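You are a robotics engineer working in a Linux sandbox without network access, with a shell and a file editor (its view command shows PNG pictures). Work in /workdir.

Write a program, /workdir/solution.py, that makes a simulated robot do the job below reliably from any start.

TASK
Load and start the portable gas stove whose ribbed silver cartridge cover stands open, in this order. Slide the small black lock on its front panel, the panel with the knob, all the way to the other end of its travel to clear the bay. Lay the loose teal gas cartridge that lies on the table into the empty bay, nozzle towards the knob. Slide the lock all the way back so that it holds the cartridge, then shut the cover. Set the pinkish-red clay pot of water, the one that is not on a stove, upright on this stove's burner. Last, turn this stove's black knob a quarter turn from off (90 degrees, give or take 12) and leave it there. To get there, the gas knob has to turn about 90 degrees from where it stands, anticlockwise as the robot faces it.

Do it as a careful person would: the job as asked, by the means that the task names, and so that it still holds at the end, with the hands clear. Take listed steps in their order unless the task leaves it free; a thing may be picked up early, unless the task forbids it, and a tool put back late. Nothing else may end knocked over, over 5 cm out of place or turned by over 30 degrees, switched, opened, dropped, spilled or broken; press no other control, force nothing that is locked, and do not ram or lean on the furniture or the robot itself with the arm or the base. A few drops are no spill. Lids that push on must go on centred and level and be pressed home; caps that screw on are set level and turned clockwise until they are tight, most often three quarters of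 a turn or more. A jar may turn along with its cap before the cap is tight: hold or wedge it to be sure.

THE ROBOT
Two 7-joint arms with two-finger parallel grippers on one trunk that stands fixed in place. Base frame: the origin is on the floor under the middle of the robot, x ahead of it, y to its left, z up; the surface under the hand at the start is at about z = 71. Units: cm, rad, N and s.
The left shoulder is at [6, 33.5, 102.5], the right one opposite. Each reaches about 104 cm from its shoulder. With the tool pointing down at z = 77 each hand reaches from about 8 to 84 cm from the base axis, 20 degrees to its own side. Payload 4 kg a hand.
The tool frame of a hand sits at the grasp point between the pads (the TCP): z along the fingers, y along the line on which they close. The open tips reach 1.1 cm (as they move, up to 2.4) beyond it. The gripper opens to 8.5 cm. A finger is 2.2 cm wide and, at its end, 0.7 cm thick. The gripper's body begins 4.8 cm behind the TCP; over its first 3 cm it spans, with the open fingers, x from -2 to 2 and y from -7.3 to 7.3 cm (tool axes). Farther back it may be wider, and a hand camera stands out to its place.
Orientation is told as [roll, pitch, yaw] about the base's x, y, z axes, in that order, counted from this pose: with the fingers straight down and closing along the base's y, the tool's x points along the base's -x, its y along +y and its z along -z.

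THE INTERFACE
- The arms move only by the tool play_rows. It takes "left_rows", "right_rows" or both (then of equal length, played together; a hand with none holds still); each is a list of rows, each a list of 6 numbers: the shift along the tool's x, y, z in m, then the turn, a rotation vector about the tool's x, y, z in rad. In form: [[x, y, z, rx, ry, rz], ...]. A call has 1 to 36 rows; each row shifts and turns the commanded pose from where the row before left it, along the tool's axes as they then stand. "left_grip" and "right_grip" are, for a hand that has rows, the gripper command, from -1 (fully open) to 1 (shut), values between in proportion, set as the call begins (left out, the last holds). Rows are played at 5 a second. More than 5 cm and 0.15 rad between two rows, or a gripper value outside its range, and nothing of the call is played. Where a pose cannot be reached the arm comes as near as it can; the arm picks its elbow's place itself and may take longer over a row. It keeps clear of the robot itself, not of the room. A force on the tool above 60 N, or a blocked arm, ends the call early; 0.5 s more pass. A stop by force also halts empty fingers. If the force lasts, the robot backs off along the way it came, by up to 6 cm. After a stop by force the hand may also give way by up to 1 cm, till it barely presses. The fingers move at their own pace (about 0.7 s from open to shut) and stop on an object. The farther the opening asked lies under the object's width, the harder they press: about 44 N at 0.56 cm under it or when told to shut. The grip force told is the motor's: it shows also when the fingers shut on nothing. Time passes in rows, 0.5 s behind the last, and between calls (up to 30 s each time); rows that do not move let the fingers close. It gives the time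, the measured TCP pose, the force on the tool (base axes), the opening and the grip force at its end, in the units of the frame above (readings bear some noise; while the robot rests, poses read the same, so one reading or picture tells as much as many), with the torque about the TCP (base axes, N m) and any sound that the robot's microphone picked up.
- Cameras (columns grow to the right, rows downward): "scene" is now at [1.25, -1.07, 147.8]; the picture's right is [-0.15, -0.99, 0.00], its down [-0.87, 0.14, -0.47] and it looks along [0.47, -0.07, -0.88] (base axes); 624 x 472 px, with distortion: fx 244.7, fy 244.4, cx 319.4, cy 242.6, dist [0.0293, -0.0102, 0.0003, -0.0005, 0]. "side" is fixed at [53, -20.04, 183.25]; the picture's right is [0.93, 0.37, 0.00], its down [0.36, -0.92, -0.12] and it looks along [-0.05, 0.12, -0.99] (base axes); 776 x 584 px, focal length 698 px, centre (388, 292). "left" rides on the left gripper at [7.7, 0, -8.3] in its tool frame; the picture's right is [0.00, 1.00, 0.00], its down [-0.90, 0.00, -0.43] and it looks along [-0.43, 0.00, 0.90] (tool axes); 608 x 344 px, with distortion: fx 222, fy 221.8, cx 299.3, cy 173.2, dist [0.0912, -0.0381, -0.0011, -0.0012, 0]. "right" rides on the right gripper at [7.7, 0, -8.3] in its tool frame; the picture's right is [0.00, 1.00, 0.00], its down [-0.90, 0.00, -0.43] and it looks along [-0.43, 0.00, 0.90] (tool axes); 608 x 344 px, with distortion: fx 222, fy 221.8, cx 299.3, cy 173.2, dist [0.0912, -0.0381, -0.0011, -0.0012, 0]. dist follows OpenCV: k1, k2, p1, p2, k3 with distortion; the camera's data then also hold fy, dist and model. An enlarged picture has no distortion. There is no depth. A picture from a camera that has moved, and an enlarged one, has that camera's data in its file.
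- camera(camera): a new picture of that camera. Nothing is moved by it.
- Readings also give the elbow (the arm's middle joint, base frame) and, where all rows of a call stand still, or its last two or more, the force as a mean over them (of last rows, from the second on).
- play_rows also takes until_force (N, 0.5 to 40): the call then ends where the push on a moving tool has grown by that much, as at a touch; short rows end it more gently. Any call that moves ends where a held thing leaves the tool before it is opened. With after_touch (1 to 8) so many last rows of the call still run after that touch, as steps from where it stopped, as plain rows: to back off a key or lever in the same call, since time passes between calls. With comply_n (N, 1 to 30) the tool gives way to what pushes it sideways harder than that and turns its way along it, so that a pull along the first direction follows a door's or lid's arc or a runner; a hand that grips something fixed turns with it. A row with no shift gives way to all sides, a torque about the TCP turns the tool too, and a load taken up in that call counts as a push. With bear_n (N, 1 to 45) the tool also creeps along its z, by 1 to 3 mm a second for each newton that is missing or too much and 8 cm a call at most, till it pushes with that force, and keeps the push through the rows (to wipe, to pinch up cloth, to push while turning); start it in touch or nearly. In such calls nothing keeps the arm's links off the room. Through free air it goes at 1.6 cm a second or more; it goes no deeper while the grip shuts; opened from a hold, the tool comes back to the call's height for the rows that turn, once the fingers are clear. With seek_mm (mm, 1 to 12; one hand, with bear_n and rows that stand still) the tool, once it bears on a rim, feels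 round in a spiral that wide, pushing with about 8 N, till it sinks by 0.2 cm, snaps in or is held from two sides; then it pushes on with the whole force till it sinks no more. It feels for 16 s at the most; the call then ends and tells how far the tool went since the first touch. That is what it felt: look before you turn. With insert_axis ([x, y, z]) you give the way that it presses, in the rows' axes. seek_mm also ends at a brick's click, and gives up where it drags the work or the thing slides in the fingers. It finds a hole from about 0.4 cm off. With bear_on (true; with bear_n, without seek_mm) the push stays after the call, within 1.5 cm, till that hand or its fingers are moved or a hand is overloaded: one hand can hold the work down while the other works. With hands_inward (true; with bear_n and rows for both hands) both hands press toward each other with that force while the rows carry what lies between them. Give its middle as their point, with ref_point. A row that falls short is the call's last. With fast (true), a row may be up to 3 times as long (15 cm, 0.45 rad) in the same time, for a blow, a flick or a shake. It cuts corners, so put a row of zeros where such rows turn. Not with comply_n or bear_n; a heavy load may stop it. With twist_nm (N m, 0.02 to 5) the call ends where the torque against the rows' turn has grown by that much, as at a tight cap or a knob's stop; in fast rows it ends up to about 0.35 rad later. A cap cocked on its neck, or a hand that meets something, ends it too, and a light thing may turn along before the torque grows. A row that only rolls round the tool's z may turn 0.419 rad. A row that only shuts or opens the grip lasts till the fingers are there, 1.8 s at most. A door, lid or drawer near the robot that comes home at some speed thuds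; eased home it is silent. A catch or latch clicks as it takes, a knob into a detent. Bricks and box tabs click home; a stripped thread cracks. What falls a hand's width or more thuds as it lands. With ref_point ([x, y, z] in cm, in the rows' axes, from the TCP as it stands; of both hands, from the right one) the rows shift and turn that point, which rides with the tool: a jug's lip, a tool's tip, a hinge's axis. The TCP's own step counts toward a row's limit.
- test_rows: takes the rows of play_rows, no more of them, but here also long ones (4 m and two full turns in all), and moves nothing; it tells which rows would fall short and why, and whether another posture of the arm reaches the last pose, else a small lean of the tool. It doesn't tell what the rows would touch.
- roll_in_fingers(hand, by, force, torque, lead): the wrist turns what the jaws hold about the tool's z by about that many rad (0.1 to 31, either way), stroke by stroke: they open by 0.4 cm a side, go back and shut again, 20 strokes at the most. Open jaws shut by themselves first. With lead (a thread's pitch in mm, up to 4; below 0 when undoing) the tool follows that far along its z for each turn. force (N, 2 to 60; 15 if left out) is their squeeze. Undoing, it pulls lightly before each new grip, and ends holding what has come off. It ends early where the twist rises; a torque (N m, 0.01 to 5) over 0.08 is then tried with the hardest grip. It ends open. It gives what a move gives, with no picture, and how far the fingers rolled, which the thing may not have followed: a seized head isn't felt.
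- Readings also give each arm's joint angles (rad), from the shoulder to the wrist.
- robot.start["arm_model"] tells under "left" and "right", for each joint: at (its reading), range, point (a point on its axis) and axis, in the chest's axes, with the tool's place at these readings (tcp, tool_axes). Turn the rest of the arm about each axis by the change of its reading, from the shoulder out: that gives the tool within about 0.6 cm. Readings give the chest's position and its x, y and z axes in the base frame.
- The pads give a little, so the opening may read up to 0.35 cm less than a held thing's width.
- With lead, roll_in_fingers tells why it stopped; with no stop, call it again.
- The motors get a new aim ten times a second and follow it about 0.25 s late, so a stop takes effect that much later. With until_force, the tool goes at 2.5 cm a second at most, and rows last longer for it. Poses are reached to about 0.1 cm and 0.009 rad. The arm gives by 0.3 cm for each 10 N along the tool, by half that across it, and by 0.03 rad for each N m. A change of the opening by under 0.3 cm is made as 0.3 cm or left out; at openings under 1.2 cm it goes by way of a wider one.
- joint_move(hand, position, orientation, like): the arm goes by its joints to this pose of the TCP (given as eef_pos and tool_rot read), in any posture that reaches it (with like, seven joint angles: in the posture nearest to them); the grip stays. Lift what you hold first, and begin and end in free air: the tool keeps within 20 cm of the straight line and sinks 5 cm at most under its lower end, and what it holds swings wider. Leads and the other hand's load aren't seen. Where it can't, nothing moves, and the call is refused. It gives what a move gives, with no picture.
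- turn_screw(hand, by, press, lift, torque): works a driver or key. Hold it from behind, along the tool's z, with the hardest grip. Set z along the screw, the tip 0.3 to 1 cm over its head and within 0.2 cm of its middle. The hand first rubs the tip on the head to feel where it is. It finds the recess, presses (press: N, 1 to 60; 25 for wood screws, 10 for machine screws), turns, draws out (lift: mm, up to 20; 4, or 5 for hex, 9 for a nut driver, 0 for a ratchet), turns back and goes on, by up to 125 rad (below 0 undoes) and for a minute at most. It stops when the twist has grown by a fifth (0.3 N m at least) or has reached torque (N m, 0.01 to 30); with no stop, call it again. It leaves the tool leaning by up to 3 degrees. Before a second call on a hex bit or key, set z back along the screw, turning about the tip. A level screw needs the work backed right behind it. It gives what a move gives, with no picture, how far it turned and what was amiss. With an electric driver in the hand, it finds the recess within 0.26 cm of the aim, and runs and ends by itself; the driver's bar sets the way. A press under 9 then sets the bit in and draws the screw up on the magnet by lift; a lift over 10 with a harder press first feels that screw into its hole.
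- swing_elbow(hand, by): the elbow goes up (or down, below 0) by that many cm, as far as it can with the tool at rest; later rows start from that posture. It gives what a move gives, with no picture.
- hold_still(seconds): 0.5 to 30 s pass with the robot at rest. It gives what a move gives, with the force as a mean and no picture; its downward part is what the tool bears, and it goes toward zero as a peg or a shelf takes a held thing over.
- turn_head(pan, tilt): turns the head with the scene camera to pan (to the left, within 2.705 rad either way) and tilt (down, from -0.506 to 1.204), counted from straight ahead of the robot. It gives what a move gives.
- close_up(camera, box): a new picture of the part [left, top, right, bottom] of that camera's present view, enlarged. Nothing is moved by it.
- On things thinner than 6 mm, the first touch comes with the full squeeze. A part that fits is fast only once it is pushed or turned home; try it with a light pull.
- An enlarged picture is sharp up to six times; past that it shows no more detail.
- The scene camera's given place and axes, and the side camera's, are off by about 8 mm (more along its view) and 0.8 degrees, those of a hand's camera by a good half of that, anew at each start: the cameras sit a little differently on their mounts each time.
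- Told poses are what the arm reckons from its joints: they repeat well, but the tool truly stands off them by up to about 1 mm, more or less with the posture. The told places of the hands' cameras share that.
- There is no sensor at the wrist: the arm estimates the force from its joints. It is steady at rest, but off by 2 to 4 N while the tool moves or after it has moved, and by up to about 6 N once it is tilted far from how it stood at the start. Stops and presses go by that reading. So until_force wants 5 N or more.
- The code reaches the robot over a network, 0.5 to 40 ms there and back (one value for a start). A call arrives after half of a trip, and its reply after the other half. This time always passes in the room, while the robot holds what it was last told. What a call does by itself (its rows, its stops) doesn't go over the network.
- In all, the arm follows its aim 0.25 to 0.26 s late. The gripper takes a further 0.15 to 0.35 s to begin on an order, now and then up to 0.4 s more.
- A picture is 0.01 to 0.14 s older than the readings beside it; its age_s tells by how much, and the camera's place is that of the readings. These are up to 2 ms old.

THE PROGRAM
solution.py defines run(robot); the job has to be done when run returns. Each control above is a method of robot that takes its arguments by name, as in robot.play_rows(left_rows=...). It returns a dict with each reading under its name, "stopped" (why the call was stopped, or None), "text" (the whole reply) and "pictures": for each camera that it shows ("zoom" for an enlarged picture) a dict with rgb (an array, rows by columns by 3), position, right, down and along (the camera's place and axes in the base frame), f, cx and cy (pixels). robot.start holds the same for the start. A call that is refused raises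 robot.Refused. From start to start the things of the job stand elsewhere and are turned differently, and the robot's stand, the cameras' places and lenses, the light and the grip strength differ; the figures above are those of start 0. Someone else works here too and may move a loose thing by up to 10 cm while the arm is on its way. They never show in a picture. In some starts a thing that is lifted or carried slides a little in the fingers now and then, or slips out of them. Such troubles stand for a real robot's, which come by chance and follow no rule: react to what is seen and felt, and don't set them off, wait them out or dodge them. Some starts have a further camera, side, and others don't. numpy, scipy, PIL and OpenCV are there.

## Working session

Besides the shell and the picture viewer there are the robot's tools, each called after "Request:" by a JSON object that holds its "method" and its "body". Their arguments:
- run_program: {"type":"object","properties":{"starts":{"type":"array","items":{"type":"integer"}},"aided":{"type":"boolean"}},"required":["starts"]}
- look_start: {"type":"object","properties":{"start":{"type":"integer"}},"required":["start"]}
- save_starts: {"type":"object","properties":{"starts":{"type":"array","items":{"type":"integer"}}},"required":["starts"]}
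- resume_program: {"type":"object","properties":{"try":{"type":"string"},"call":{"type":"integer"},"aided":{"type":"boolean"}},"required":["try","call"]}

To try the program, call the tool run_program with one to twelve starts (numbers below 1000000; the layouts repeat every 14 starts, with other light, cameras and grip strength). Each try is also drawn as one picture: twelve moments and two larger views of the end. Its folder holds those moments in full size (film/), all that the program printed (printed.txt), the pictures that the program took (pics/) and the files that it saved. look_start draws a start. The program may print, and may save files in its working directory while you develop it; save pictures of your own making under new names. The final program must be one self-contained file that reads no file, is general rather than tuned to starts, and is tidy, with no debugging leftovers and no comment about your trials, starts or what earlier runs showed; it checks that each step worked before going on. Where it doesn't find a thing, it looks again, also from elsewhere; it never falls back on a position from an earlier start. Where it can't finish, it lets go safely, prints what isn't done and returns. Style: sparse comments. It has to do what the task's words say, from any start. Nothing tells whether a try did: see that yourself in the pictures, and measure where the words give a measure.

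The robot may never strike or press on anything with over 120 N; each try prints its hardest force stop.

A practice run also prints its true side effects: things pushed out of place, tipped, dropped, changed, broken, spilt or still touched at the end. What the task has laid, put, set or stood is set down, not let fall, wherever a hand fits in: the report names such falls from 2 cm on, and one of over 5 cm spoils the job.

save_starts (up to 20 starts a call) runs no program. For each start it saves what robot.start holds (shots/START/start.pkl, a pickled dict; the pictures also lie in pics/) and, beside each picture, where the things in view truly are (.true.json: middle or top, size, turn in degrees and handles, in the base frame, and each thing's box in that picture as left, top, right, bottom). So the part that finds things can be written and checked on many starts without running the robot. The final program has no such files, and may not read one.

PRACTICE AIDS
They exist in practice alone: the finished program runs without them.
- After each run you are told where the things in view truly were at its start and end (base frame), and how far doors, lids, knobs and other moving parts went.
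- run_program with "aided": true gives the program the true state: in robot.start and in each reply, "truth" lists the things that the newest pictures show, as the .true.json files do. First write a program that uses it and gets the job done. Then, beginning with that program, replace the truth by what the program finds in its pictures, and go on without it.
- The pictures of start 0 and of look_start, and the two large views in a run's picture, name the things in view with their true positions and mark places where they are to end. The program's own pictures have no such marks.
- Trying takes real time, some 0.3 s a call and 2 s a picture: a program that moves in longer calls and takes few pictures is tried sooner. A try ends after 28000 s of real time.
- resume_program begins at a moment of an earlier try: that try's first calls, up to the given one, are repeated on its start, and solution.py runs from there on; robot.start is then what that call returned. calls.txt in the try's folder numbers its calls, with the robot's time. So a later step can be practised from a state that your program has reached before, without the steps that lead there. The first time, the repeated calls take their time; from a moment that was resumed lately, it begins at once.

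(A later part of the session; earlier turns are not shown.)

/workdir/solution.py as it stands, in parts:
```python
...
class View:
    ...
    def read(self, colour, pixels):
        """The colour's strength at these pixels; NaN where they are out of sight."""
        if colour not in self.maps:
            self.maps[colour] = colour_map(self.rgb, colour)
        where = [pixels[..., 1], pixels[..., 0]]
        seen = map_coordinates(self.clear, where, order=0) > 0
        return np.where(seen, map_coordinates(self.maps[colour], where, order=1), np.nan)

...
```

```bash
cd /workdir; cmp solution.py dev/final_v10.py && cmp solution.py runs/075_start812/solution.py && echo same; cat > dev/ends.py <<'E'
import sys,glob
from PIL import Image, ImageDraw
ds=sorted(sum((glob.glob(f'/workdir/runs/{p}*') for p in sys.argv[1:]),[]))
W,H=228,150
im=Image.new('RGB',(W*6,2*H*((len(ds)+5)//6)))
for i,d in enumerate(ds):
    a=Image.open(sorted(glob.glob(d+'/pics/*_right.png'))[-1]).convert('RGB').crop((90,20,500,290)).resize((W,H))
    b=Image.open(sorted(glob.glob(d+'/film/*.png'))[-1]).convert('RGB'); w,h=b.size
    b=b.crop((int(.1*w),int(.2*h),int(.9*w),int(.8*h))).resize((W,H))
    ImageDraw.Draw(a).text((4,4),d[-3:],fill=(255,255,0))
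    im.paste(a,(i%6*W,i//6*2*H)); im.paste(b,(i%6*W,i//6*2*H+H))
im.save('/tmp/m.png')
E
python dev/ends.py 075; sed -n 44,54p runs/075_start810/calls.txt | tr '\n' ';'
```

```text
same
44 53.1 s play_rows;45 54.9 s play_rows;46 56.2 s play_rows;47 56.2 s camera;48 58.8 s play_rows;49 60.3 s play_rows;50 62.6 s play_rows;51 62.6 s test_rows;52 65.3 s play_rows;53 65.3 s camera;54 66.1 s test_rows;
```

View /tmp/m.png

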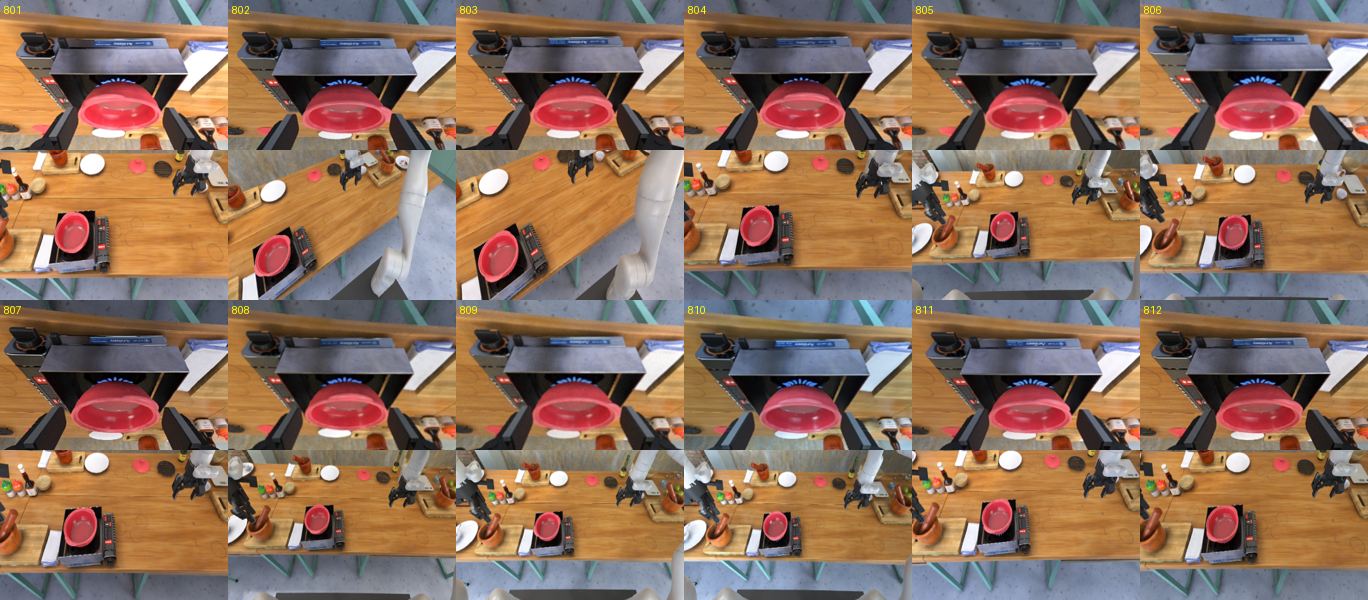

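```bash
cd /workdir && cmp solution.py dev/final_v10.py && echo same && wc -l solution.py && python -c "import ast;ast.parse(open('solution.py').read());print('ok')" && grep -n "open(\|truth\|pickle\|imwrite" solution.py | head
```

```text
same
1298 solution.py
ok
```

Request:
{"method": "run_program", "body": {"starts": [813,814,815,816,817,818,819,820,821,822,823,824]}}

```text
start 813: the program ran to its end; ended at 270 s after 156 calls; force stops 0; side effects: none; picture: runs/076_start813/film.png
truly, at the start (base frame, cm): cartridge lock middle [38.9, 11.1, 78.2], slid to 4.2 (shut 0.0, open 4.2); gas cartridge middle [47.8, -12.0, 74.2], turned -90.0 degrees; first stove cartridge bay top [46.1, 9.2, 72.9], turned -86.0 degrees; cartridge cover middle [46.8, 0.8, 77.3], turned to 100.0 degrees (shut 0.0, open 100.0); clay pot middle [84.1, -15.3, 74.5], turned 48.0 degrees; first stove burner top [43.7, 26.2, 80.9], turned -86.0 degrees; gas knob middle [31.0, 7.9, 76.1], turned to 0.0 degrees (shut 0.0, open 100.0); wind guard middle [43.7, 26.2, 80.9], turned -86.0 degrees; gas stove middle [44.0, 21.4, 76.0], turned -86.0 degrees; folded hand towel middle [41.1, 48.1, 72.2], its own corners [[31.7, 53.3, 71.3], [31.6, 52.5, 71.9], [30.7, 51.6, 72.4], [32.3, 53.3, 73.0]], 27% lying open; wooden pestle middle [43.1, 72.2, 85.1], turned -100.0 degrees
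truly, at the end (base frame, cm): cartridge lock middle [38.9, 11.0, 78.2], slid to 4.2 (shut 0.0, open 4.2); gas cartridge middle [46.5, 9.6, 76.2], turned -85.0 degrees; first stove cartridge bay top [46.2, 9.2, 72.9], turned -85.0 degrees; cartridge cover middle [46.2, 7.7, 78.9], turned to -0.0 degrees (shut 0.0, open 100.0); clay pot middle [44.9, 25.8, 84.4], turned 3.0 degrees; first stove burner top [43.7, 26.2, 80.9], turned -85.0 degrees; gas knob middle [31.0, 7.9, 76.1], turned to 88.4 degrees (shut 0.0, open 100.0); wind guard middle [43.7, 26.2, 80.9], turned -85.0 degrees; wooden pestle middle [43.1, 72.2, 85.1], turned -100.0 degrees; folded hand towel middle [41.1, 48.1, 72.2], its own corners [[31.7, 53.3, 71.3], [31.6, 52.5, 71.9], [30.7, 51.6, 72.4], [32.3, 53.3, 73.0]], 27% lying open; gas stove middle [44.0, 21.4, 76.0], turned -85.0 degrees
truly, parts that move: cartridge lock slides from 0 (shut) to 42 (open) mm: 42 at the start, -0 to 42 on the way, 42 at the end; cartridge cover turns from 0 (shut) to 100 (open) degrees: 100 at the start, -0 to 100 on the way, -0 at the end; gas knob turns from 0 (shut) to 100 (open) degrees: 0 at the start, 0 to 88.5 on the way, 88.4 at the end
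Done.

start 814: the program ran to its end; ended at 253 s after 156 calls; force stops 0; side effects: none; picture: runs/076_start814/film.png
truly, at the start (base frame, cm): cartridge lock middle [38.9, 6.1, 78.2], slid to 4.2 (shut 0.0, open 4.2); gas cartridge middle [47.8, -17.0, 74.2], turned -90.0 degrees; first stove cartridge bay top [46.1, 4.2, 72.9], turned -86.0 degrees; cartridge cover middle [46.8, -4.2, 77.3], turned to 100.0 degrees (shut 0.0, open 100.0); clay pot middle [82.1, -16.6, 74.5], turned -143.0 degrees; first stove burner top [43.7, 21.2, 80.9], turned -86.0 degrees; gas knob middle [31.0, 2.9, 76.1], turned to 0.0 degrees (shut 0.0, open 100.0); wind guard middle [43.7, 21.2, 80.9], turned -86.0 degrees; gas stove middle [44.0, 16.4, 76.0], turned -86.0 degrees; folded hand towel middle [41.1, 43.1, 72.2], its own corners [[31.7, 48.3, 71.3], [31.6, 47.5, 71.9], [30.7, 46.6, 72.4], [32.3, 48.3, 73.0]], 27% lying open
truly, at the end (base frame, cm): cartridge lock middle [38.9, 6.0, 78.2], slid to 4.2 (shut 0.0, open 4.2); gas cartridge middle [46.3, 4.7, 76.2], turned -85.0 degrees; first stove cartridge bay top [46.1, 4.2, 72.9], turned -85.0 degrees; cartridge cover middle [46.2, 2.7, 78.9], turned to -0.0 degrees (shut 0.0, open 100.0); clay pot middle [44.5, 20.9, 84.4], turned -177.0 degrees; first stove burner top [43.7, 21.2, 80.9], turned -85.0 degrees; gas knob middle [31.0, 2.9, 76.1], turned to 91.3 degrees (shut 0.0, open 100.0); wooden pestle middle [43.1, 67.2, 85.1], turned -100.0 degrees; folded hand towel middle [41.1, 43.1, 72.2], its own corners [[31.7, 48.3, 71.3], [31.6, 47.5, 71.9], [30.7, 46.6, 72.4], [32.3, 48.3, 73.0]], 27% lying open; wind guard middle [43.7, 21.2, 80.9], turned -85.0 degrees; wooden mortar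 middle [41.7, 70.4, 79.4], turned -50.0 degrees
truly, parts that move: cartridge lock slides from 0 (shut) to 42 (open) mm: 42 at the start, -0 to 42 on the way, 42 at the end; cartridge cover turns from 0 (shut) to 100 (open) degrees: 100 at the start, -0 to 100 on the way, -0 at the end; gas knob turns from 0 (shut) to 100 (open) degrees: 0 at the start, 0 to 91.3 on the way, 91.3 at the end
Done.

start 815: the program ran to its end; ended at 330 s after 189 calls; force stops 0; side effects: none; picture: runs/076_start815/film.png
truly, at the start (base frame, cm): cartridge lock middle [38.9, 11.1, 78.2], slid to 4.2 (shut 0.0, open 4.2); gas cartridge middle [47.8, -12.0, 74.2], turned -90.0 degrees; first stove cartridge bay top [46.1, 9.2, 72.9], turned -86.0 degrees; cartridge cover middle [46.8, 0.8, 77.3], turned to 100.0 degrees (shut 0.0, open 100.0); clay pot middle [80.1, -14.2, 74.5], turned -83.0 degrees; first stove burner top [43.7, 26.2, 80.9], turned -86.0 degrees; gas knob middle [31.0, 7.9, 76.1], turned to 0.0 degrees (shut 0.0, open 100.0); wind guard middle [43.7, 26.2, 80.9], turned -86.0 degrees; gas stove middle [44.0, 21.4, 76.0], turned -86.0 degrees; folded hand towel middle [41.1, 48.1, 72.2], its own corners [[31.7, 53.3, 71.3], [31.6, 52.5, 71.9], [30.7, 51.6, 72.4], [32.3, 53.3, 73.0]], 27% lying open; wooden pestle middle [43.1, 72.2, 85.1], turned -100.0 degrees
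truly, at the end (base frame, cm): cartridge lock middle [38.9, 11.1, 78.2], slid to 4.2 (shut 0.0, open 4.2); gas cartridge middle [46.7, 9.7, 76.2], turned 94.0 degrees; first stove cartridge bay top [46.2, 9.3, 72.9], turned -85.0 degrees; cartridge cover middle [46.3, 7.8, 78.9], turned to -0.0 degrees (shut 0.0, open 100.0); clay pot middle [43.6, 26.5, 84.4], turned -158.0 degrees; first stove burner top [43.7, 26.2, 80.9], turned -85.0 degrees; gas knob middle [31.0, 7.9, 76.1], turned to 88.5 degrees (shut 0.0, open 100.0); wind guard middle [43.7, 26.2, 80.9], turned -85.0 degrees; wooden pestle middle [43.1, 72.2, 85.1], turned -100.0 degrees; folded hand towel middle [41.1, 48.1, 72.2], its own corners [[31.7, 53.3, 71.3], [31.6, 52.5, 71.9], [30.7, 51.6, 72.4], [32.3, 53.3, 73.0]], 27% lying open; gas stove middle [44.1, 21.4, 76.0], turned -85.0 degrees
truly, parts that move: cartridge lock slides from 0 (shut) to 42 (open) mm: 42 at the start, -0 to 42 on the way, 42 at the end; cartridge cover turns from 0 (shut) to 100 (open) degrees: 100 at the start, -0 to 100 on the way, -0 at the end; gas knob turns from 0 (shut) to 100 (open) degrees: 0 at the start, 0 to 88.5 on the way, 88.5 at the end
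Done.

start 816: the program ran to its end; ended at 264 s after 160 calls; force stops 0; side effects: none; picture: runs/076_start816/film.png
truly, at the start (base frame, cm): cartridge lock middle [43.9, 6.1, 78.2], slid to 4.2 (shut 0.0, open 4.2); gas cartridge middle [52.8, -17.0, 74.2], turned -90.0 degrees; first stove cartridge bay top [51.1, 4.2, 72.9], turned -86.0 degrees; cartridge cover middle [51.8, -4.2, 77.3], turned to 100.0 degrees (shut 0.0, open 100.0); clay pot middle [90.9, -0.3, 74.5], turned -78.0 degrees; first stove burner top [48.7, 21.2, 80.9], turned -86.0 degrees; gas knob middle [36.0, 2.9, 76.1], turned to 0.0 degrees (shut 0.0, open 100.0); wind guard middle [48.7, 21.2, 80.9], turned -86.0 degrees; gas stove middle [49.0, 16.4, 76.0], turned -86.0 degrees; folded hand towel middle [46.1, 43.1, 72.2], its own corners [[36.7, 48.3, 71.3], [36.6, 47.5, 71.9], [35.7, 46.6, 72.4], [37.3, 48.3, 73.0]], 27% lying open
truly, at the end (base frame, cm): cartridge lock middle [43.9, 6.1, 78.2], slid to 4.2 (shut 0.0, open 4.2); gas cartridge middle [51.7, 4.7, 76.2], turned -86.0 degrees; first stove cartridge bay top [51.1, 4.2, 72.9], turned -86.0 degrees; cartridge cover middle [51.2, 2.7, 78.9], turned to -0.0 degrees (shut 0.0, open 100.0); clay pot middle [48.9, 21.3, 84.4], turned -59.0 degrees; first stove burner top [48.7, 21.2, 80.9], turned -86.0 degrees; gas knob middle [36.0, 2.9, 76.1], turned to 90.3 degrees (shut 0.0, open 100.0); wooden pestle middle [48.1, 67.2, 85.1], turned -100.0 degrees; folded hand towel middle [46.1, 43.1, 72.2], its own corners [[36.7, 48.3, 71.3], [36.6, 47.5, 71.9], [35.7, 46.6, 72.4], [37.3, 48.3, 73.0]], 27% lying open; wind guard middle [48.7, 21.2, 80.9], turned -86.0 degrees; wooden mortar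 middle [46.7, 70.4, 79.4], turned -50.0 degrees
truly, parts that move: cartridge lock slides from 0 (shut) to 42 (open) mm: 42 at the start, -0 to 42 on the way, 42 at the end; cartridge cover turns from 0 (shut) to 100 (open) degrees: 100 at the start, -0 to 100 on the way, -0 at the end; gas knob turns from 0 (shut) to 100 (open) degrees: 0 at the start, 0 to 90.3 on the way, 90.3 at the end
Done.

start 817: the program ran to its end; ended at 285 s after 175 calls; force stops 0; side effects: none; picture: runs/076_start817/film.png
truly, at the start (base frame, cm): cartridge lock middle [43.9, 1.1, 78.2], slid to 4.2 (shut 0.0, open 4.2); gas cartridge middle [52.8, -22.0, 74.2], turned -90.0 degrees; first stove cartridge bay top [51.1, -0.8, 72.9], turned -86.0 degrees; cartridge cover middle [51.8, -9.2, 77.3], turned to 100.0 degrees (shut 0.0, open 100.0); clay pot middle [89.8, -7.0, 74.5], turned -174.0 degrees; first stove burner top [48.7, 16.2, 80.9], turned -86.0 degrees; gas knob middle [36.0, -2.1, 76.1], turned to 0.0 degrees (shut 0.0, open 100.0); wind guard middle [48.7, 16.2, 80.9], turned -86.0 degrees; gas stove middle [49.0, 11.4, 76.0], turned -86.0 degrees; folded hand towel middle [46.1, 38.1, 72.2], its own corners [[36.7, 43.3, 71.3], [36.6, 42.5, 71.9], [35.7, 41.6, 72.4], [37.3, 43.3, 73.0]], 27% lying open
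truly, at the end (base frame, cm): cartridge lock middle [43.9, 1.1, 78.2], slid to 4.2 (shut 0.0, open 4.2); gas cartridge middle [51.4, -0.8, 76.2], turned 96.0 degrees; first stove cartridge bay top [51.1, -0.8, 72.9], turned -85.0 degrees; cartridge cover middle [51.2, -2.3, 78.9], turned to -0.0 degrees (shut 0.0, open 100.0); clay pot middle [49.0, 16.2, 84.4], turned 154.0 degrees; first stove burner top [48.7, 16.2, 80.9], turned -85.0 degrees; gas knob middle [36.0, -2.1, 76.1], turned to 89.4 degrees (shut 0.0, open 100.0); wooden pestle middle [48.1, 62.2, 85.1], turned -100.0 degrees; wooden mortar middle [46.7, 65.4, 79.4], turned -50.0 degrees; folded hand towel middle [46.1, 38.1, 72.2], its own corners [[36.7, 43.3, 71.3], [36.6, 42.5, 71.9], [35.7, 41.6, 72.4], [37.3, 43.3, 73.0]], 27% lying open; chopping board middle [48.1, 62.5, 72.9], turned -90.0 degrees; wind guard middle [48.7, 16.2, 80.9], turned -85.0 degrees
truly, parts that move: cartridge lock slides from 0 (shut) to 42 (open) mm: 42 at the start, -0 to 42 on the way, 42 at the end; cartridge cover turns from 0 (shut) to 100 (open) degrees: 100 at the start, -0 to 100 on the way, -0 at the end; gas knob turns from 0 (shut) to 100 (open) degrees: 0 at the start, 0 to 89.4 on the way, 89.4 at the end
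Done.

start 818: the program ran to its end; ended at 328 s after 192 calls; force stops 0; side effects: none; picture: runs/076_start818/film.png
truly, at the start (base frame, cm): cartridge lock middle [43.9, 11.1, 78.2], slid to 4.2 (shut 0.0, open 4.2); gas cartridge middle [52.8, -12.0, 74.2], turned -90.0 degrees; first stove cartridge bay top [51.1, 9.2, 72.9], turned -86.0 degrees; cartridge cover middle [51.8, 0.8, 77.3], turned to 100.0 degrees (shut 0.0, open 100.0); clay pot middle [88.4, -17.5, 74.5], turned -151.0 degrees; first stove burner top [48.7, 26.2, 80.9], turned -86.0 degrees; gas knob middle [36.0, 7.9, 76.1], turned to 0.0 degrees (shut 0.0, open 100.0); wind guard middle [48.7, 26.2, 80.9], turned -86.0 degrees; gas stove middle [49.0, 21.4, 76.0], turned -86.0 degrees
truly, at the end (base frame, cm): cartridge lock middle [43.9, 11.0, 78.2], slid to 4.2 (shut 0.0, open 4.2); gas cartridge middle [51.3, 9.3, 76.2], turned -85.0 degrees; first stove cartridge bay top [51.2, 9.2, 72.9], turned -85.0 degrees; cartridge cover middle [51.2, 7.7, 78.9], turned to -0.0 degrees (shut 0.0, open 100.0); clay pot middle [48.2, 26.6, 84.4], turned 178.0 degrees; first stove burner top [48.7, 26.2, 80.9], turned -85.0 degrees; gas knob middle [36.0, 7.9, 76.1], turned to 90.7 degrees (shut 0.0, open 100.0); wind guard middle [48.7, 26.2, 80.9], turned -85.0 degrees; wooden pestle middle [48.1, 72.2, 85.1], turned -100.0 degrees; folded hand towel middle [46.1, 48.1, 72.2], its own corners [[36.7, 53.3, 71.3], [36.6, 52.5, 71.9], [35.7, 51.6, 72.4], [37.3, 53.3, 73.0]], 27% lying open; gas stove middle [49.0, 21.4, 76.0], turned -85.0 degrees
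truly, parts that move: cartridge lock slides from 0 (shut) to 42 (open) mm: 42 at the start, -0 to 42 on the way, 42 at the end; cartridge cover turns from 0 (shut) to 100 (open) degrees: 100 at the start, -0 to 100 on the way, -0 at the end; gas knob turns from 0 (shut) to 100 (open) degrees: 0 at the start, 0 to 90.7 on the way, 90.7 at the end
Done.

start 819: the program ran to its end; ended at 261 s after 156 calls; force stops 0; side effects: none; picture: runs/076_start819/film.png
truly, at the start (base frame, cm): cartridge lock middle [43.9, 6.1, 78.2], slid to 4.2 (shut 0.0, open 4.2); gas cartridge middle [52.9, -17.0, 74.2], turned -90.0 degrees; first stove cartridge bay top [51.1, 4.2, 72.9], turned -85.0 degrees; cartridge cover middle [51.8, -4.2, 77.3], turned to 100.0 degrees (shut 0.0, open 100.0); clay pot middle [91.0, -22.9, 74.5], turned -132.0 degrees; first stove burner top [48.7, 21.2, 80.9], turned -85.0 degrees; gas knob middle [36.0, 2.9, 76.1], turned to 0.0 degrees (shut 0.0, open 100.0); wind guard middle [48.7, 21.2, 80.9], turned -85.0 degrees; gas stove middle [49.0, 16.4, 76.0], turned -85.0 degrees; folded hand towel middle [46.1, 43.1, 72.2], its own corners [[36.7, 48.3, 71.3], [36.6, 47.5, 71.9], [35.7, 46.6, 72.4], [37.3, 48.4, 73.0]], 27% lying open
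truly, at the end (base frame, cm): cartridge lock middle [43.9, 6.1, 78.2], slid to 4.2 (shut 0.0, open 4.2); gas cartridge middle [51.2, 4.4, 76.2], turned -86.0 degrees; first stove cartridge bay top [51.1, 4.2, 72.9], turned -85.0 degrees; cartridge cover middle [51.2, 2.7, 78.9], turned to -0.0 degrees (shut 0.0, open 100.0); clay pot middle [49.3, 21.0, 84.4], turned -175.0 degrees; first stove burner top [48.7, 21.2, 80.9], turned -85.0 degrees; gas knob middle [36.0, 2.9, 76.1], turned to 90.3 degrees (shut 0.0, open 100.0); wooden pestle middle [48.1, 67.2, 85.1], turned -100.0 degrees; folded hand towel middle [46.1, 43.1, 72.2], its own corners [[36.7, 48.3, 71.3], [36.6, 47.5, 71.9], [35.7, 46.6, 72.4], [37.3, 48.4, 73.0]], 27% lying open; wind guard middle [48.7, 21.2, 80.9], turned -85.0 degrees; wooden mortar middle [46.7, 70.4, 79.4], turned -50.0 degrees
truly, parts that move: cartridge lock slides from 0 (shut) to 42 (open) mm: 42 at the start, -0 to 42 on the way, 42 at the end; cartridge cover turns from 0 (shut) to 100 (open) degrees: 100 at the start, -0 to 100 on the way, -0 at the end; gas knob turns from 0 (shut) to 100 (open) degrees: 0 at the start, 0 to 90.3 on the way, 90.3 at the end
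Done.

start 820: the program ran to its end; ended at 244 s after 156 calls; force stops 0; side effects: none; picture: runs/076_start820/film.png
truly, at the start (base frame, cm): cartridge lock middle [38.9, 1.1, 78.2], slid to 4.2 (shut 0.0, open 4.2); gas cartridge middle [47.8, -22.0, 74.2], turned -90.0 degrees; first stove cartridge bay top [46.1, -0.8, 72.9], turned -86.0 degrees; cartridge cover middle [46.8, -9.2, 77.3], turned to 100.0 degrees (shut 0.0, open 100.0); clay pot middle [78.1, -24.0, 74.5], turned 178.0 degrees; first stove burner top [43.7, 16.2, 80.9], turned -86.0 degrees; gas knob middle [31.0, -2.1, 76.1], turned to 0.0 degrees (shut 0.0, open 100.0); wind guard middle [43.7, 16.2, 80.9], turned -86.0 degrees; gas stove middle [44.0, 11.4, 76.0], turned -86.0 degrees; folded hand towel middle [41.1, 38.1, 72.2], its own corners [[31.7, 43.3, 71.3], [31.6, 42.5, 71.9], [30.7, 41.6, 72.4], [32.3, 43.3, 73.0]], 27% lying open
truly, at the end (base frame, cm): cartridge lock middle [38.9, 1.1, 78.2], slid to 4.2 (shut 0.0, open 4.2); gas cartridge middle [46.1, -0.4, 76.2], turned -86.0 degrees; first stove cartridge bay top [46.1, -0.8, 72.9], turned -86.0 degrees; cartridge cover middle [46.2, -2.3, 78.9], turned to -0.0 degrees (shut 0.0, open 100.0); clay pot middle [44.1, 16.1, 84.4], turned 129.0 degrees; first stove burner top [43.7, 16.2, 80.9], turned -86.0 degrees; gas knob middle [31.0, -2.1, 76.1], turned to 90.5 degrees (shut 0.0, open 100.0); wooden pestle middle [43.1, 62.2, 85.1], turned -100.0 degrees; wooden mortar middle [41.7, 65.4, 79.4], turned -50.0 degrees; folded hand towel middle [41.1, 38.1, 72.2], its own corners [[31.7, 43.3, 71.3], [31.6, 42.5, 71.9], [30.7, 41.6, 72.4], [32.3, 43.3, 73.0]], 27% lying open; chopping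 board middle [43.1, 62.5, 72.9], turned -90.0 degrees; wind guard middle [43.7, 16.2, 80.9], turned -86.0 degrees; non-slip mat middle [42.8, 61.3, 71.2], turned -90.0 degrees
truly, parts that move: cartridge lock slides from 0 (shut) to 42 (open) mm: 42 at the start, -0 to 42 on the way, 42 at the end; cartridge cover turns from 0 (shut) to 100 (open) degrees: 100 at the start, -0 to 100 on the way, -0 at the end; gas knob turns from 0 (shut) to 100 (open) degrees: 0 at the start, 0 to 90.8 on the way, 90.5 at the end
Done.

start 821: the program ran to its end; ended at 254 s after 156 calls; force stops 0; side effects: none; picture: runs/076_start821/film.png
truly, at the start (base frame, cm): cartridge lock middle [43.9, 6.1, 78.2], slid to 4.2 (shut 0.0, open 4.2); gas cartridge middle [52.8, -17.0, 74.2], turned -90.0 degrees; first stove cartridge bay top [51.1, 4.2, 72.9], turned -86.0 degrees; cartridge cover middle [51.8, -4.2, 77.3], turned to 100.0 degrees (shut 0.0, open 100.0); clay pot middle [92.1, -8.9, 74.5], turned -1.0 degrees; first stove burner top [48.7, 21.2, 80.9], turned -86.0 degrees; gas knob middle [36.0, 2.9, 76.1], turned to 0.0 degrees (shut 0.0, open 100.0); wind guard middle [48.7, 21.2, 80.9], turned -86.0 degrees; gas stove middle [49.0, 16.4, 76.0], turned -86.0 degrees; folded hand towel middle [46.1, 43.1, 72.2], its own corners [[36.7, 48.3, 71.3], [36.6, 47.5, 71.9], [35.7, 46.6, 72.4], [37.3, 48.3, 73.0]], 27% lying open; wooden pestle middle [48.1, 67.2, 85.1], turned -100.0 degrees
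truly, at the end (base frame, cm): cartridge lock middle [43.9, 6.1, 78.2], slid to 4.2 (shut 0.0, open 4.2); gas cartridge middle [51.4, 3.9, 76.2], turned -86.0 degrees; first stove cartridge bay top [51.1, 4.2, 72.9], turned -86.0 degrees; cartridge cover middle [51.2, 2.7, 78.9], turned to -0.0 degrees (shut 0.0, open 100.0); clay pot middle [48.1, 21.5, 84.4], turned -27.0 degrees; first stove burner top [48.7, 21.2, 80.9], turned -86.0 degrees; gas knob middle [36.0, 2.9, 76.1], turned to 90.6 degrees (shut 0.0, open 100.0); wooden pestle middle [48.1, 67.2, 85.1], turned -100.0 degrees; folded hand towel middle [46.1, 43.1, 72.2], its own corners [[36.7, 48.3, 71.3], [36.6, 47.5, 71.9], [35.7, 46.6, 72.4], [37.3, 48.3, 73.0]], 27% lying open; wind guard middle [48.7, 21.2, 80.9], turned -86.0 degrees; wooden mortar middle [46.7, 70.4, 79.4], turned -50.0 degrees
truly, parts that move: cartridge lock slides from 0 (shut) to 42 (open) mm: 42 at the start, -0 to 42 on the way, 42 at the end; cartridge cover turns from 0 (shut) to 100 (open) degrees: 100 at the start, -0 to 100 on the way, -0 at the end; gas knob turns from 0 (shut) to 100 (open) degrees: 0 at the start, 0 to 90.6 on the way, 90.6 at the end
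Done.

start 822: the program ran to its end; ended at 256 s after 156 calls; force stops 0; side effects: none; picture: runs/076_start822/film.png
truly, at the start (base frame, cm): cartridge lock middle [48.9, 6.1, 78.2], slid to 4.2 (shut 0.0, open 4.2); gas cartridge middle [57.9, -17.0, 74.2], turned -90.0 degrees; first stove cartridge bay top [56.1, 4.2, 72.9], turned -85.0 degrees; cartridge cover middle [56.8, -4.2, 77.3], turned to 100.0 degrees (shut 0.0, open 100.0); clay pot middle [89.2, -23.4, 74.5], turned 44.0 degrees; first stove burner top [53.7, 21.2, 80.9], turned -85.0 degrees; gas knob middle [41.0, 2.9, 76.1], turned to 0.0 degrees (shut 0.0, open 100.0); wind guard middle [53.7, 21.2, 80.9], turned -85.0 degrees; gas stove middle [54.0, 16.4, 76.0], turned -85.0 degrees; folded hand towel middle [51.1, 43.1, 72.2], its own corners [[41.7, 48.3, 71.3], [41.6, 47.5, 71.9], [40.7, 46.6, 72.4], [42.3, 48.4, 73.0]], 27% lying open
truly, at the end (base frame, cm): cartridge lock middle [48.9, 6.0, 78.2], slid to 4.2 (shut 0.0, open 4.2); gas cartridge middle [56.3, 4.3, 76.2], turned -84.0 degrees; first stove cartridge bay top [56.2, 4.2, 72.9], turned -85.0 degrees; cartridge cover middle [56.2, 2.7, 78.9], turned to -0.0 degrees (shut 0.0, open 100.0); clay pot middle [53.7, 21.3, 84.4], turned 0.0 degrees; first stove burner top [53.7, 21.2, 80.9], turned -85.0 degrees; gas knob middle [41.0, 2.9, 76.1], turned to 91.1 degrees (shut 0.0, open 100.0); wooden pestle middle [53.1, 67.2, 85.1], turned -100.0 degrees; folded hand towel middle [51.1, 43.1, 72.2], its own corners [[41.7, 48.3, 71.3], [41.6, 47.5, 71.9], [40.7, 46.6, 72.4], [42.3, 48.4, 73.0]], 27% lying open; wind guard middle [53.7, 21.2, 80.9], turned -85.0 degrees; wooden mortar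 middle [51.7, 70.4, 79.4], turned -50.0 degrees
truly, parts that move: cartridge lock slides from 0 (shut) to 42 (open) mm: 42 at the start, -0 to 42 on the way, 42 at the end; cartridge cover turns from 0 (shut) to 100 (open) degrees: 100 at the start, -0 to 100 on the way, -0 at the end; gas knob turns from 0 (shut) to 100 (open) degrees: 0 at the start, 0 to 91.1 on the way, 91.1 at the end
Done.

start 823: the program ran to its end; ended at 256 s after 156 calls; force stops 0; side effects: none; picture: runs/076_start823/film.png
truly, at the start (base frame, cm): cartridge lock middle [43.9, 6.1, 78.2], slid to 4.2 (shut 0.0, open 4.2); gas cartridge middle [52.8, -17.0, 74.2], turned -90.0 degrees; first stove cartridge bay top [51.1, 4.2, 72.9], turned -86.0 degrees; cartridge cover middle [51.8, -4.2, 77.3], turned to 100.0 degrees (shut 0.0, open 100.0); clay pot middle [90.4, -13.7, 74.5], turned -80.0 degrees; first stove burner top [48.7, 21.2, 80.9], turned -86.0 degrees; gas knob middle [36.0, 2.9, 76.1], turned to 0.0 degrees (shut 0.0, open 100.0); wind guard middle [48.7, 21.2, 80.9], turned -86.0 degrees; gas stove middle [49.0, 16.4, 76.0], turned -86.0 degrees; folded hand towel middle [46.1, 43.1, 72.2], its own corners [[36.7, 48.3, 71.3], [36.6, 47.5, 71.9], [35.7, 46.6, 72.4], [37.3, 48.3, 73.0]], 27% lying open
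truly, at the end (base frame, cm): cartridge lock middle [43.9, 6.0, 78.2], slid to 4.2 (shut 0.0, open 4.2); gas cartridge middle [51.3, 4.4, 76.2], turned -85.0 degrees; first stove cartridge bay top [51.2, 4.2, 72.9], turned -85.0 degrees; cartridge cover middle [51.2, 2.7, 78.9], turned to -0.0 degrees (shut 0.0, open 100.0); clay pot middle [49.1, 21.2, 84.4], turned -66.0 degrees; first stove burner top [48.7, 21.2, 80.9], turned -85.0 degrees; gas knob middle [36.0, 2.9, 76.1], turned to 89.8 degrees (shut 0.0, open 100.0); wooden pestle middle [48.1, 67.2, 85.1], turned -100.0 degrees; folded hand towel middle [46.1, 43.1, 72.2], its own corners [[36.7, 48.3, 71.3], [36.6, 47.5, 71.9], [35.7, 46.6, 72.4], [37.3, 48.3, 73.0]], 27% lying open; wind guard middle [48.7, 21.2, 80.9], turned -85.0 degrees; wooden mortar middle [46.7, 70.4, 79.4], turned -50.0 degrees
truly, parts that move: cartridge lock slides from 0 (shut) to 42 (open) mm: 42 at the start, -0 to 42 on the way, 42 at the end; cartridge cover turns from 0 (shut) to 100 (open) degrees: 100 at the start, -0 to 100 on the way, -0 at the end; gas knob turns from 0 (shut) to 100 (open) degrees: 0 at the start, 0 to 89.8 on the way, 89.8 at the end
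Done.

start 824: the program ran to its end; ended at 256 s after 155 calls; force stops 0; side effects: none; picture: runs/076_start824/film.png
truly, at the start (base frame, cm): cartridge lock middle [43.9, 6.1, 78.2], slid to 4.2 (shut 0.0, open 4.2); gas cartridge middle [52.8, -17.0, 74.2], turned -90.0 degrees; first stove cartridge bay top [51.1, 4.2, 72.9], turned -86.0 degrees; cartridge cover middle [51.8, -4.2, 77.3], turned to 100.0 degrees (shut 0.0, open 100.0); clay pot middle [84.0, -25.3, 74.5], turned -117.0 degrees; first stove burner top [48.7, 21.2, 80.9], turned -86.0 degrees; gas knob middle [36.0, 2.9, 76.1], turned to 0.0 degrees (shut 0.0, open 100.0); wind guard middle [48.7, 21.2, 80.9], turned -86.0 degrees; gas stove middle [49.0, 16.4, 76.0], turned -86.0 degrees; folded hand towel middle [46.1, 43.1, 72.2], its own corners [[36.7, 48.3, 71.3], [36.6, 47.5, 71.9], [35.7, 46.6, 72.4], [37.3, 48.3, 73.0]], 27% lying open
truly, at the end (base frame, cm): cartridge lock middle [43.9, 6.1, 78.2], slid to 4.2 (shut 0.0, open 4.2); gas cartridge middle [51.5, 4.3, 76.2], turned -86.0 degrees; first stove cartridge bay top [51.1, 4.2, 72.9], turned -86.0 degrees; cartridge cover middle [51.2, 2.7, 78.9], turned to -0.0 degrees (shut 0.0, open 100.0); clay pot middle [48.8, 21.4, 84.4], turned -167.0 degrees; first stove burner top [48.7, 21.2, 80.9], turned -86.0 degrees; gas knob middle [36.0, 2.9, 76.1], turned to 93.3 degrees (shut 0.0, open 100.0); wooden pestle middle [48.1, 67.2, 85.1], turned -100.0 degrees; folded hand towel middle [46.1, 43.1, 72.2], its own corners [[36.7, 48.3, 71.3], [36.6, 47.5, 71.9], [35.7, 46.6, 72.4], [37.3, 48.3, 73.0]], 27% lying open; wind guard middle [48.7, 21.2, 80.9], turned -86.0 degrees; wooden mortar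 middle [46.7, 70.4, 79.4], turned -50.0 degrees
truly, parts that move: cartridge lock slides from 0 (shut) to 42 (open) mm: 42 at the start, -0 to 42 on the way, 42 at the end; cartridge cover turns from 0 (shut) to 100 (open) degrees: 100 at the start, -0 to 100 on the way, -0 at the end; gas knob turns from 0 (shut) to 100 (open) degrees: 0 at the start, 0 to 93.3 on the way, 93.3 at the end
Done.
```

```bash
cd /workdir && for s in 815 817 818; do echo "== $s"; cat runs/076_start$s/printed.txt; ls runs/076_start$s runs/076_start$s/film; ls runs/076_start$s/pics | grep -v json | tr '\n' ' '; echo; done; cat dev/audit.py | head -60
```

```text
== 815
Done.
runs/076_start815:
calls.txt
film
film.png
pics
printed.txt
solution.py

runs/076_start815/film:
00_0s.png
01_21s.png
02_45s.png
03_63s.png
04_82s.png
05_105s.png
06_136s.png
07_163s.png
08_186s.png
09_233s.png
10_291s.png
11_330s.png
000_left.png 000_right.png 000_scene.png 000_side.png 009_right.png 011_right.png 012_scene.png 016_right.png 019_right.png 023_right.png 028_right.png 042_right.png 045_right.png 051_right.png 059_right.png 062_right.png 068_right.png 083_right.png 087_right.png 092_right.png 097_right.png 099_right.png 102_right.png 104_right.png 114_right.png 126_right.png 137_right.png 138_scene.png 141_right.png 147_right.png 149_right.png 160_right.png 166_right.png 169_right.png 190_right.png 195_right.png 204_right.png 215_right.png 219_right.png 
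== 817
Done.
runs/076_start817:
calls.txt
film
film.png
pics
printed.txt
solution.py

runs/076_start817/film:
00_0s.png
01_17s.png
02_36s.png
03_57s.png
04_77s.png
05_94s.png
06_123s.png
07_141s.png
08_175s.png
09_212s.png
10_256s.png
11_285s.png
000_left.png 000_right.png 000_scene.png 000_side.png 008_right.png 010_right.png 011_scene.png 014_right.png 018_right.png 022_right.png 027_right.png 040_right.png 044_right.png 049_right.png 057_right.png 060_right.png 066_right.png 071_right.png 074_right.png 076_right.png 079_right.png 089_right.png 103_right.png 113_right.png 114_scene.png 118_scene.png 121_right.png 127_right.png 129_right.png 141_right.png 149_right.png 151_right.png 173_right.png 177_right.png 187_right.png 198_right.png 202_right.png 
== 818
Done.
runs/076_start818:
calls.txt
film
film.png
pics
printed.txt
solution.py

runs/076_start818/film:
00_0s.png
01_17s.png
02_41s.png
03_59s.png
04_81s.png
05_106s.png
06_135s.png
07_160s.png
08_183s.png
09_219s.png
10_283s.png
11_328s.png
000_left.png 000_right.png 000_scene.png 000_side.png 008_right.png 010_right.png 011_scene.png 015_right.png 018_right.png 022_right.png 027_right.png 041_right.png 044_right.png 050_right.png 060_right.png 064_right.png 070_right.png 087_right.png 090_right.png 096_right.png 101_right.png 103_right.png 106_right.png 108_right.png 118_right.png 130_right.png 141_right.png 142_scene.png 145_right.png 151_right.png 153_right.png 163_right.png 170_right.png 173_right.png 194_right.png 198_right.png 208_right.png 219_right.png 223_right.png 
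import glob,re,sys,collections,numpy as np
D=collections.defaultdict(list)
for d in sorted(sum((glob.glob(f'/workdir/runs/{p}*') for p in sys.argv[1:]),[])):
    try: L=open(d+'/log.txt').read().split('\n')
    except Exception: continue
    tag=d[-3:]; fits=[]
    for k,l in enumerate(L):
        m=re.search(r'#\d+ (mount_by_pads|fit_stove_and_mount|see_cartridge|fit_pose) .* (\d\.\d+)\)$',l)
        if m:
            if m[1] in('mount_by_pads','fit_stove_and_mount'): D[m[1]].append((float(m[2]),tag))
            else: fits.append(float(m[2]))
        m=re.search(r'== (\w+) (.*)',l)
        if m:
            if fits and m[1] in('cartridge_seated','pot_still_there','cartridge_still_there','cartridge_in_hand','view_cartridge','inspect'):
                bad=m[2] in('False','None') and m[1]!='inspect'
                D[m[1]+(' NO' if bad else '')].append((max(fits),tag))
            if m[1]=='read_knob': D['read_knob fit'].append((max(fits or [9]),tag))
            fits=[]
        m=re.search(r'#\d+ (flame_seen|cover_angle|knob_angle|lock_place) (\S+)$',l)
        if m:
            if m[2]=='None': D[m[1]+' None'].append((0,tag))
            elif m[1]=='lock_place':
                v=float(m[2]); D['lock margin'].append((round(0.3-(9.65-v if v>7.5 else v-5.45),2),tag))
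            elif m[1]=='knob_angle':
                v=float(m[2]); D['knob '+('off' if v<20 else 'pushed' if v<85 else 'lit')].append((v,tag))
            else: D[m[1]].append((float(m[2]),tag))
        for key in('REFUSED','joint_move','would fall short','see_pot None'):
            if key in l and k>3: D[key].append((0,tag))
for k,v in D.items():
    v.sort(); print(f'{k:26s} n={len(v):3d} low',' '.join(f'{a:g}@{t}' for a,t in v[:4]),'| med %g'%v[len(v)//2][0],'high',' '.join(f'{a:g}@{t}' for a,t in v[-2:]))
```

View /workdir/runs/076_start815/film.png

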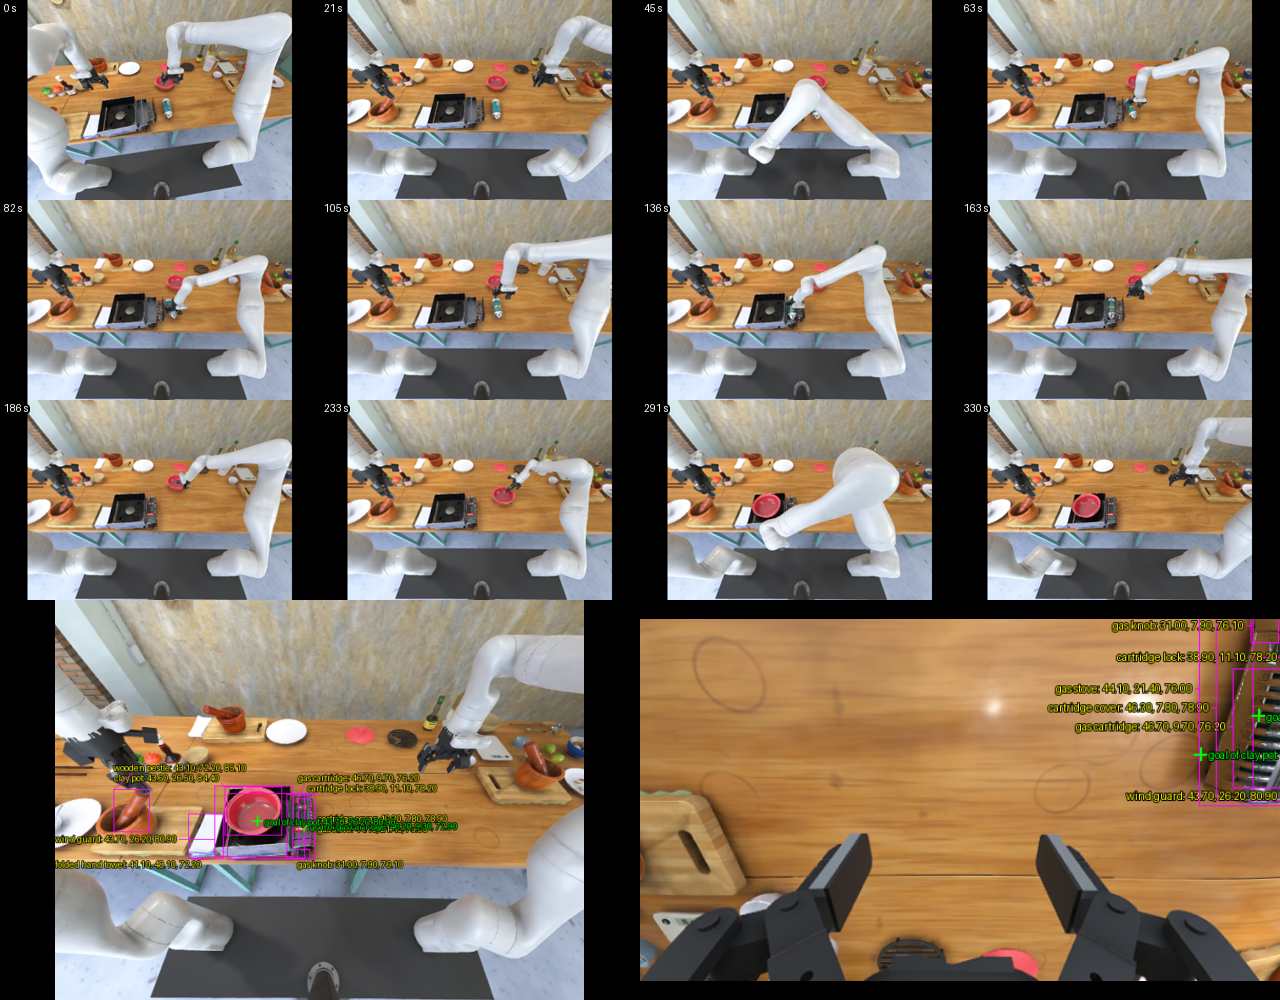

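```bash
cd /workdir && python - <<'E'
from PIL import Image, ImageDraw
sets={'815':['059','062','068','083','087','092','097','099','102','104','114','126'],
      '817':['057','060','066','071','074','076','079','089','103'],
      '818':['060','064','070','087','090','096','101','103','106','108','118','130']}
for s,l in sets.items():
    W,H=456,258
    im=Image.new('RGB',(W*3,H*((len(l)+2)//3)))
    for k,n in enumerate(l):
        p=Image.open(f'runs/076_start{s}/pics/{n}_right.png').convert('RGB').resize((W,H))
        ImageDraw.Draw(p).text((4,4),f'{s} #{n}',fill=(255,255,0))
        im.paste(p,(W*(k%3),H*(k//3)))
    im.save(f'/tmp/c{s}.png')
E
head -5 runs/076_start815/calls.txt | cut -c1-200; for s in 815 817 818; do echo == $s; sed -n '50,112p' runs/076_start$s/calls.txt | cut -c1-110 | grep -n -i "grip\|camera" | head -40; done
```

```text
1 13.1 s joint_move
2 15.8 s joint_move
3 16.9 s turn_head
4 17.0 s test_rows
5 17.9 s play_rows
== 815
3:52 72.0 s camera
8:57 77.3 s camera
19:68 107.5 s camera
22:71 111.2 s camera
27:76 114.6 s camera
31:80 122.7 s camera
33:82 125.4 s camera
35:84 128.6 s camera
37:86 130.6 s camera
45:94 143.5 s camera
56:105 160.2 s camera
== 817
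3:52 61.3 s camera
8:57 66.1 s camera
12:61 74.2 s camera
14:63 77.0 s camera
16:65 81.1 s camera
18:67 83.2 s camera
26:75 96.0 s camera
37:86 112.6 s camera
46:95 128.2 s camera
47:96 128.3 s camera
51:100 133.4 s camera
54:103 137.0 s camera
59:108 142.7 s camera
61:110 147.3 s camera
== 818
2:51 63.6 s camera
5:54 67.1 s camera
10:59 75.9 s camera
22:71 114.6 s camera
25:74 118.2 s camera
30:79 121.5 s camera
34:83 129.6 s camera
36:85 132.2 s camera
38:87 135.2 s camera
40:89 137.2 s camera
48:97 150.3 s camera
59:108 167.0 s camera
```

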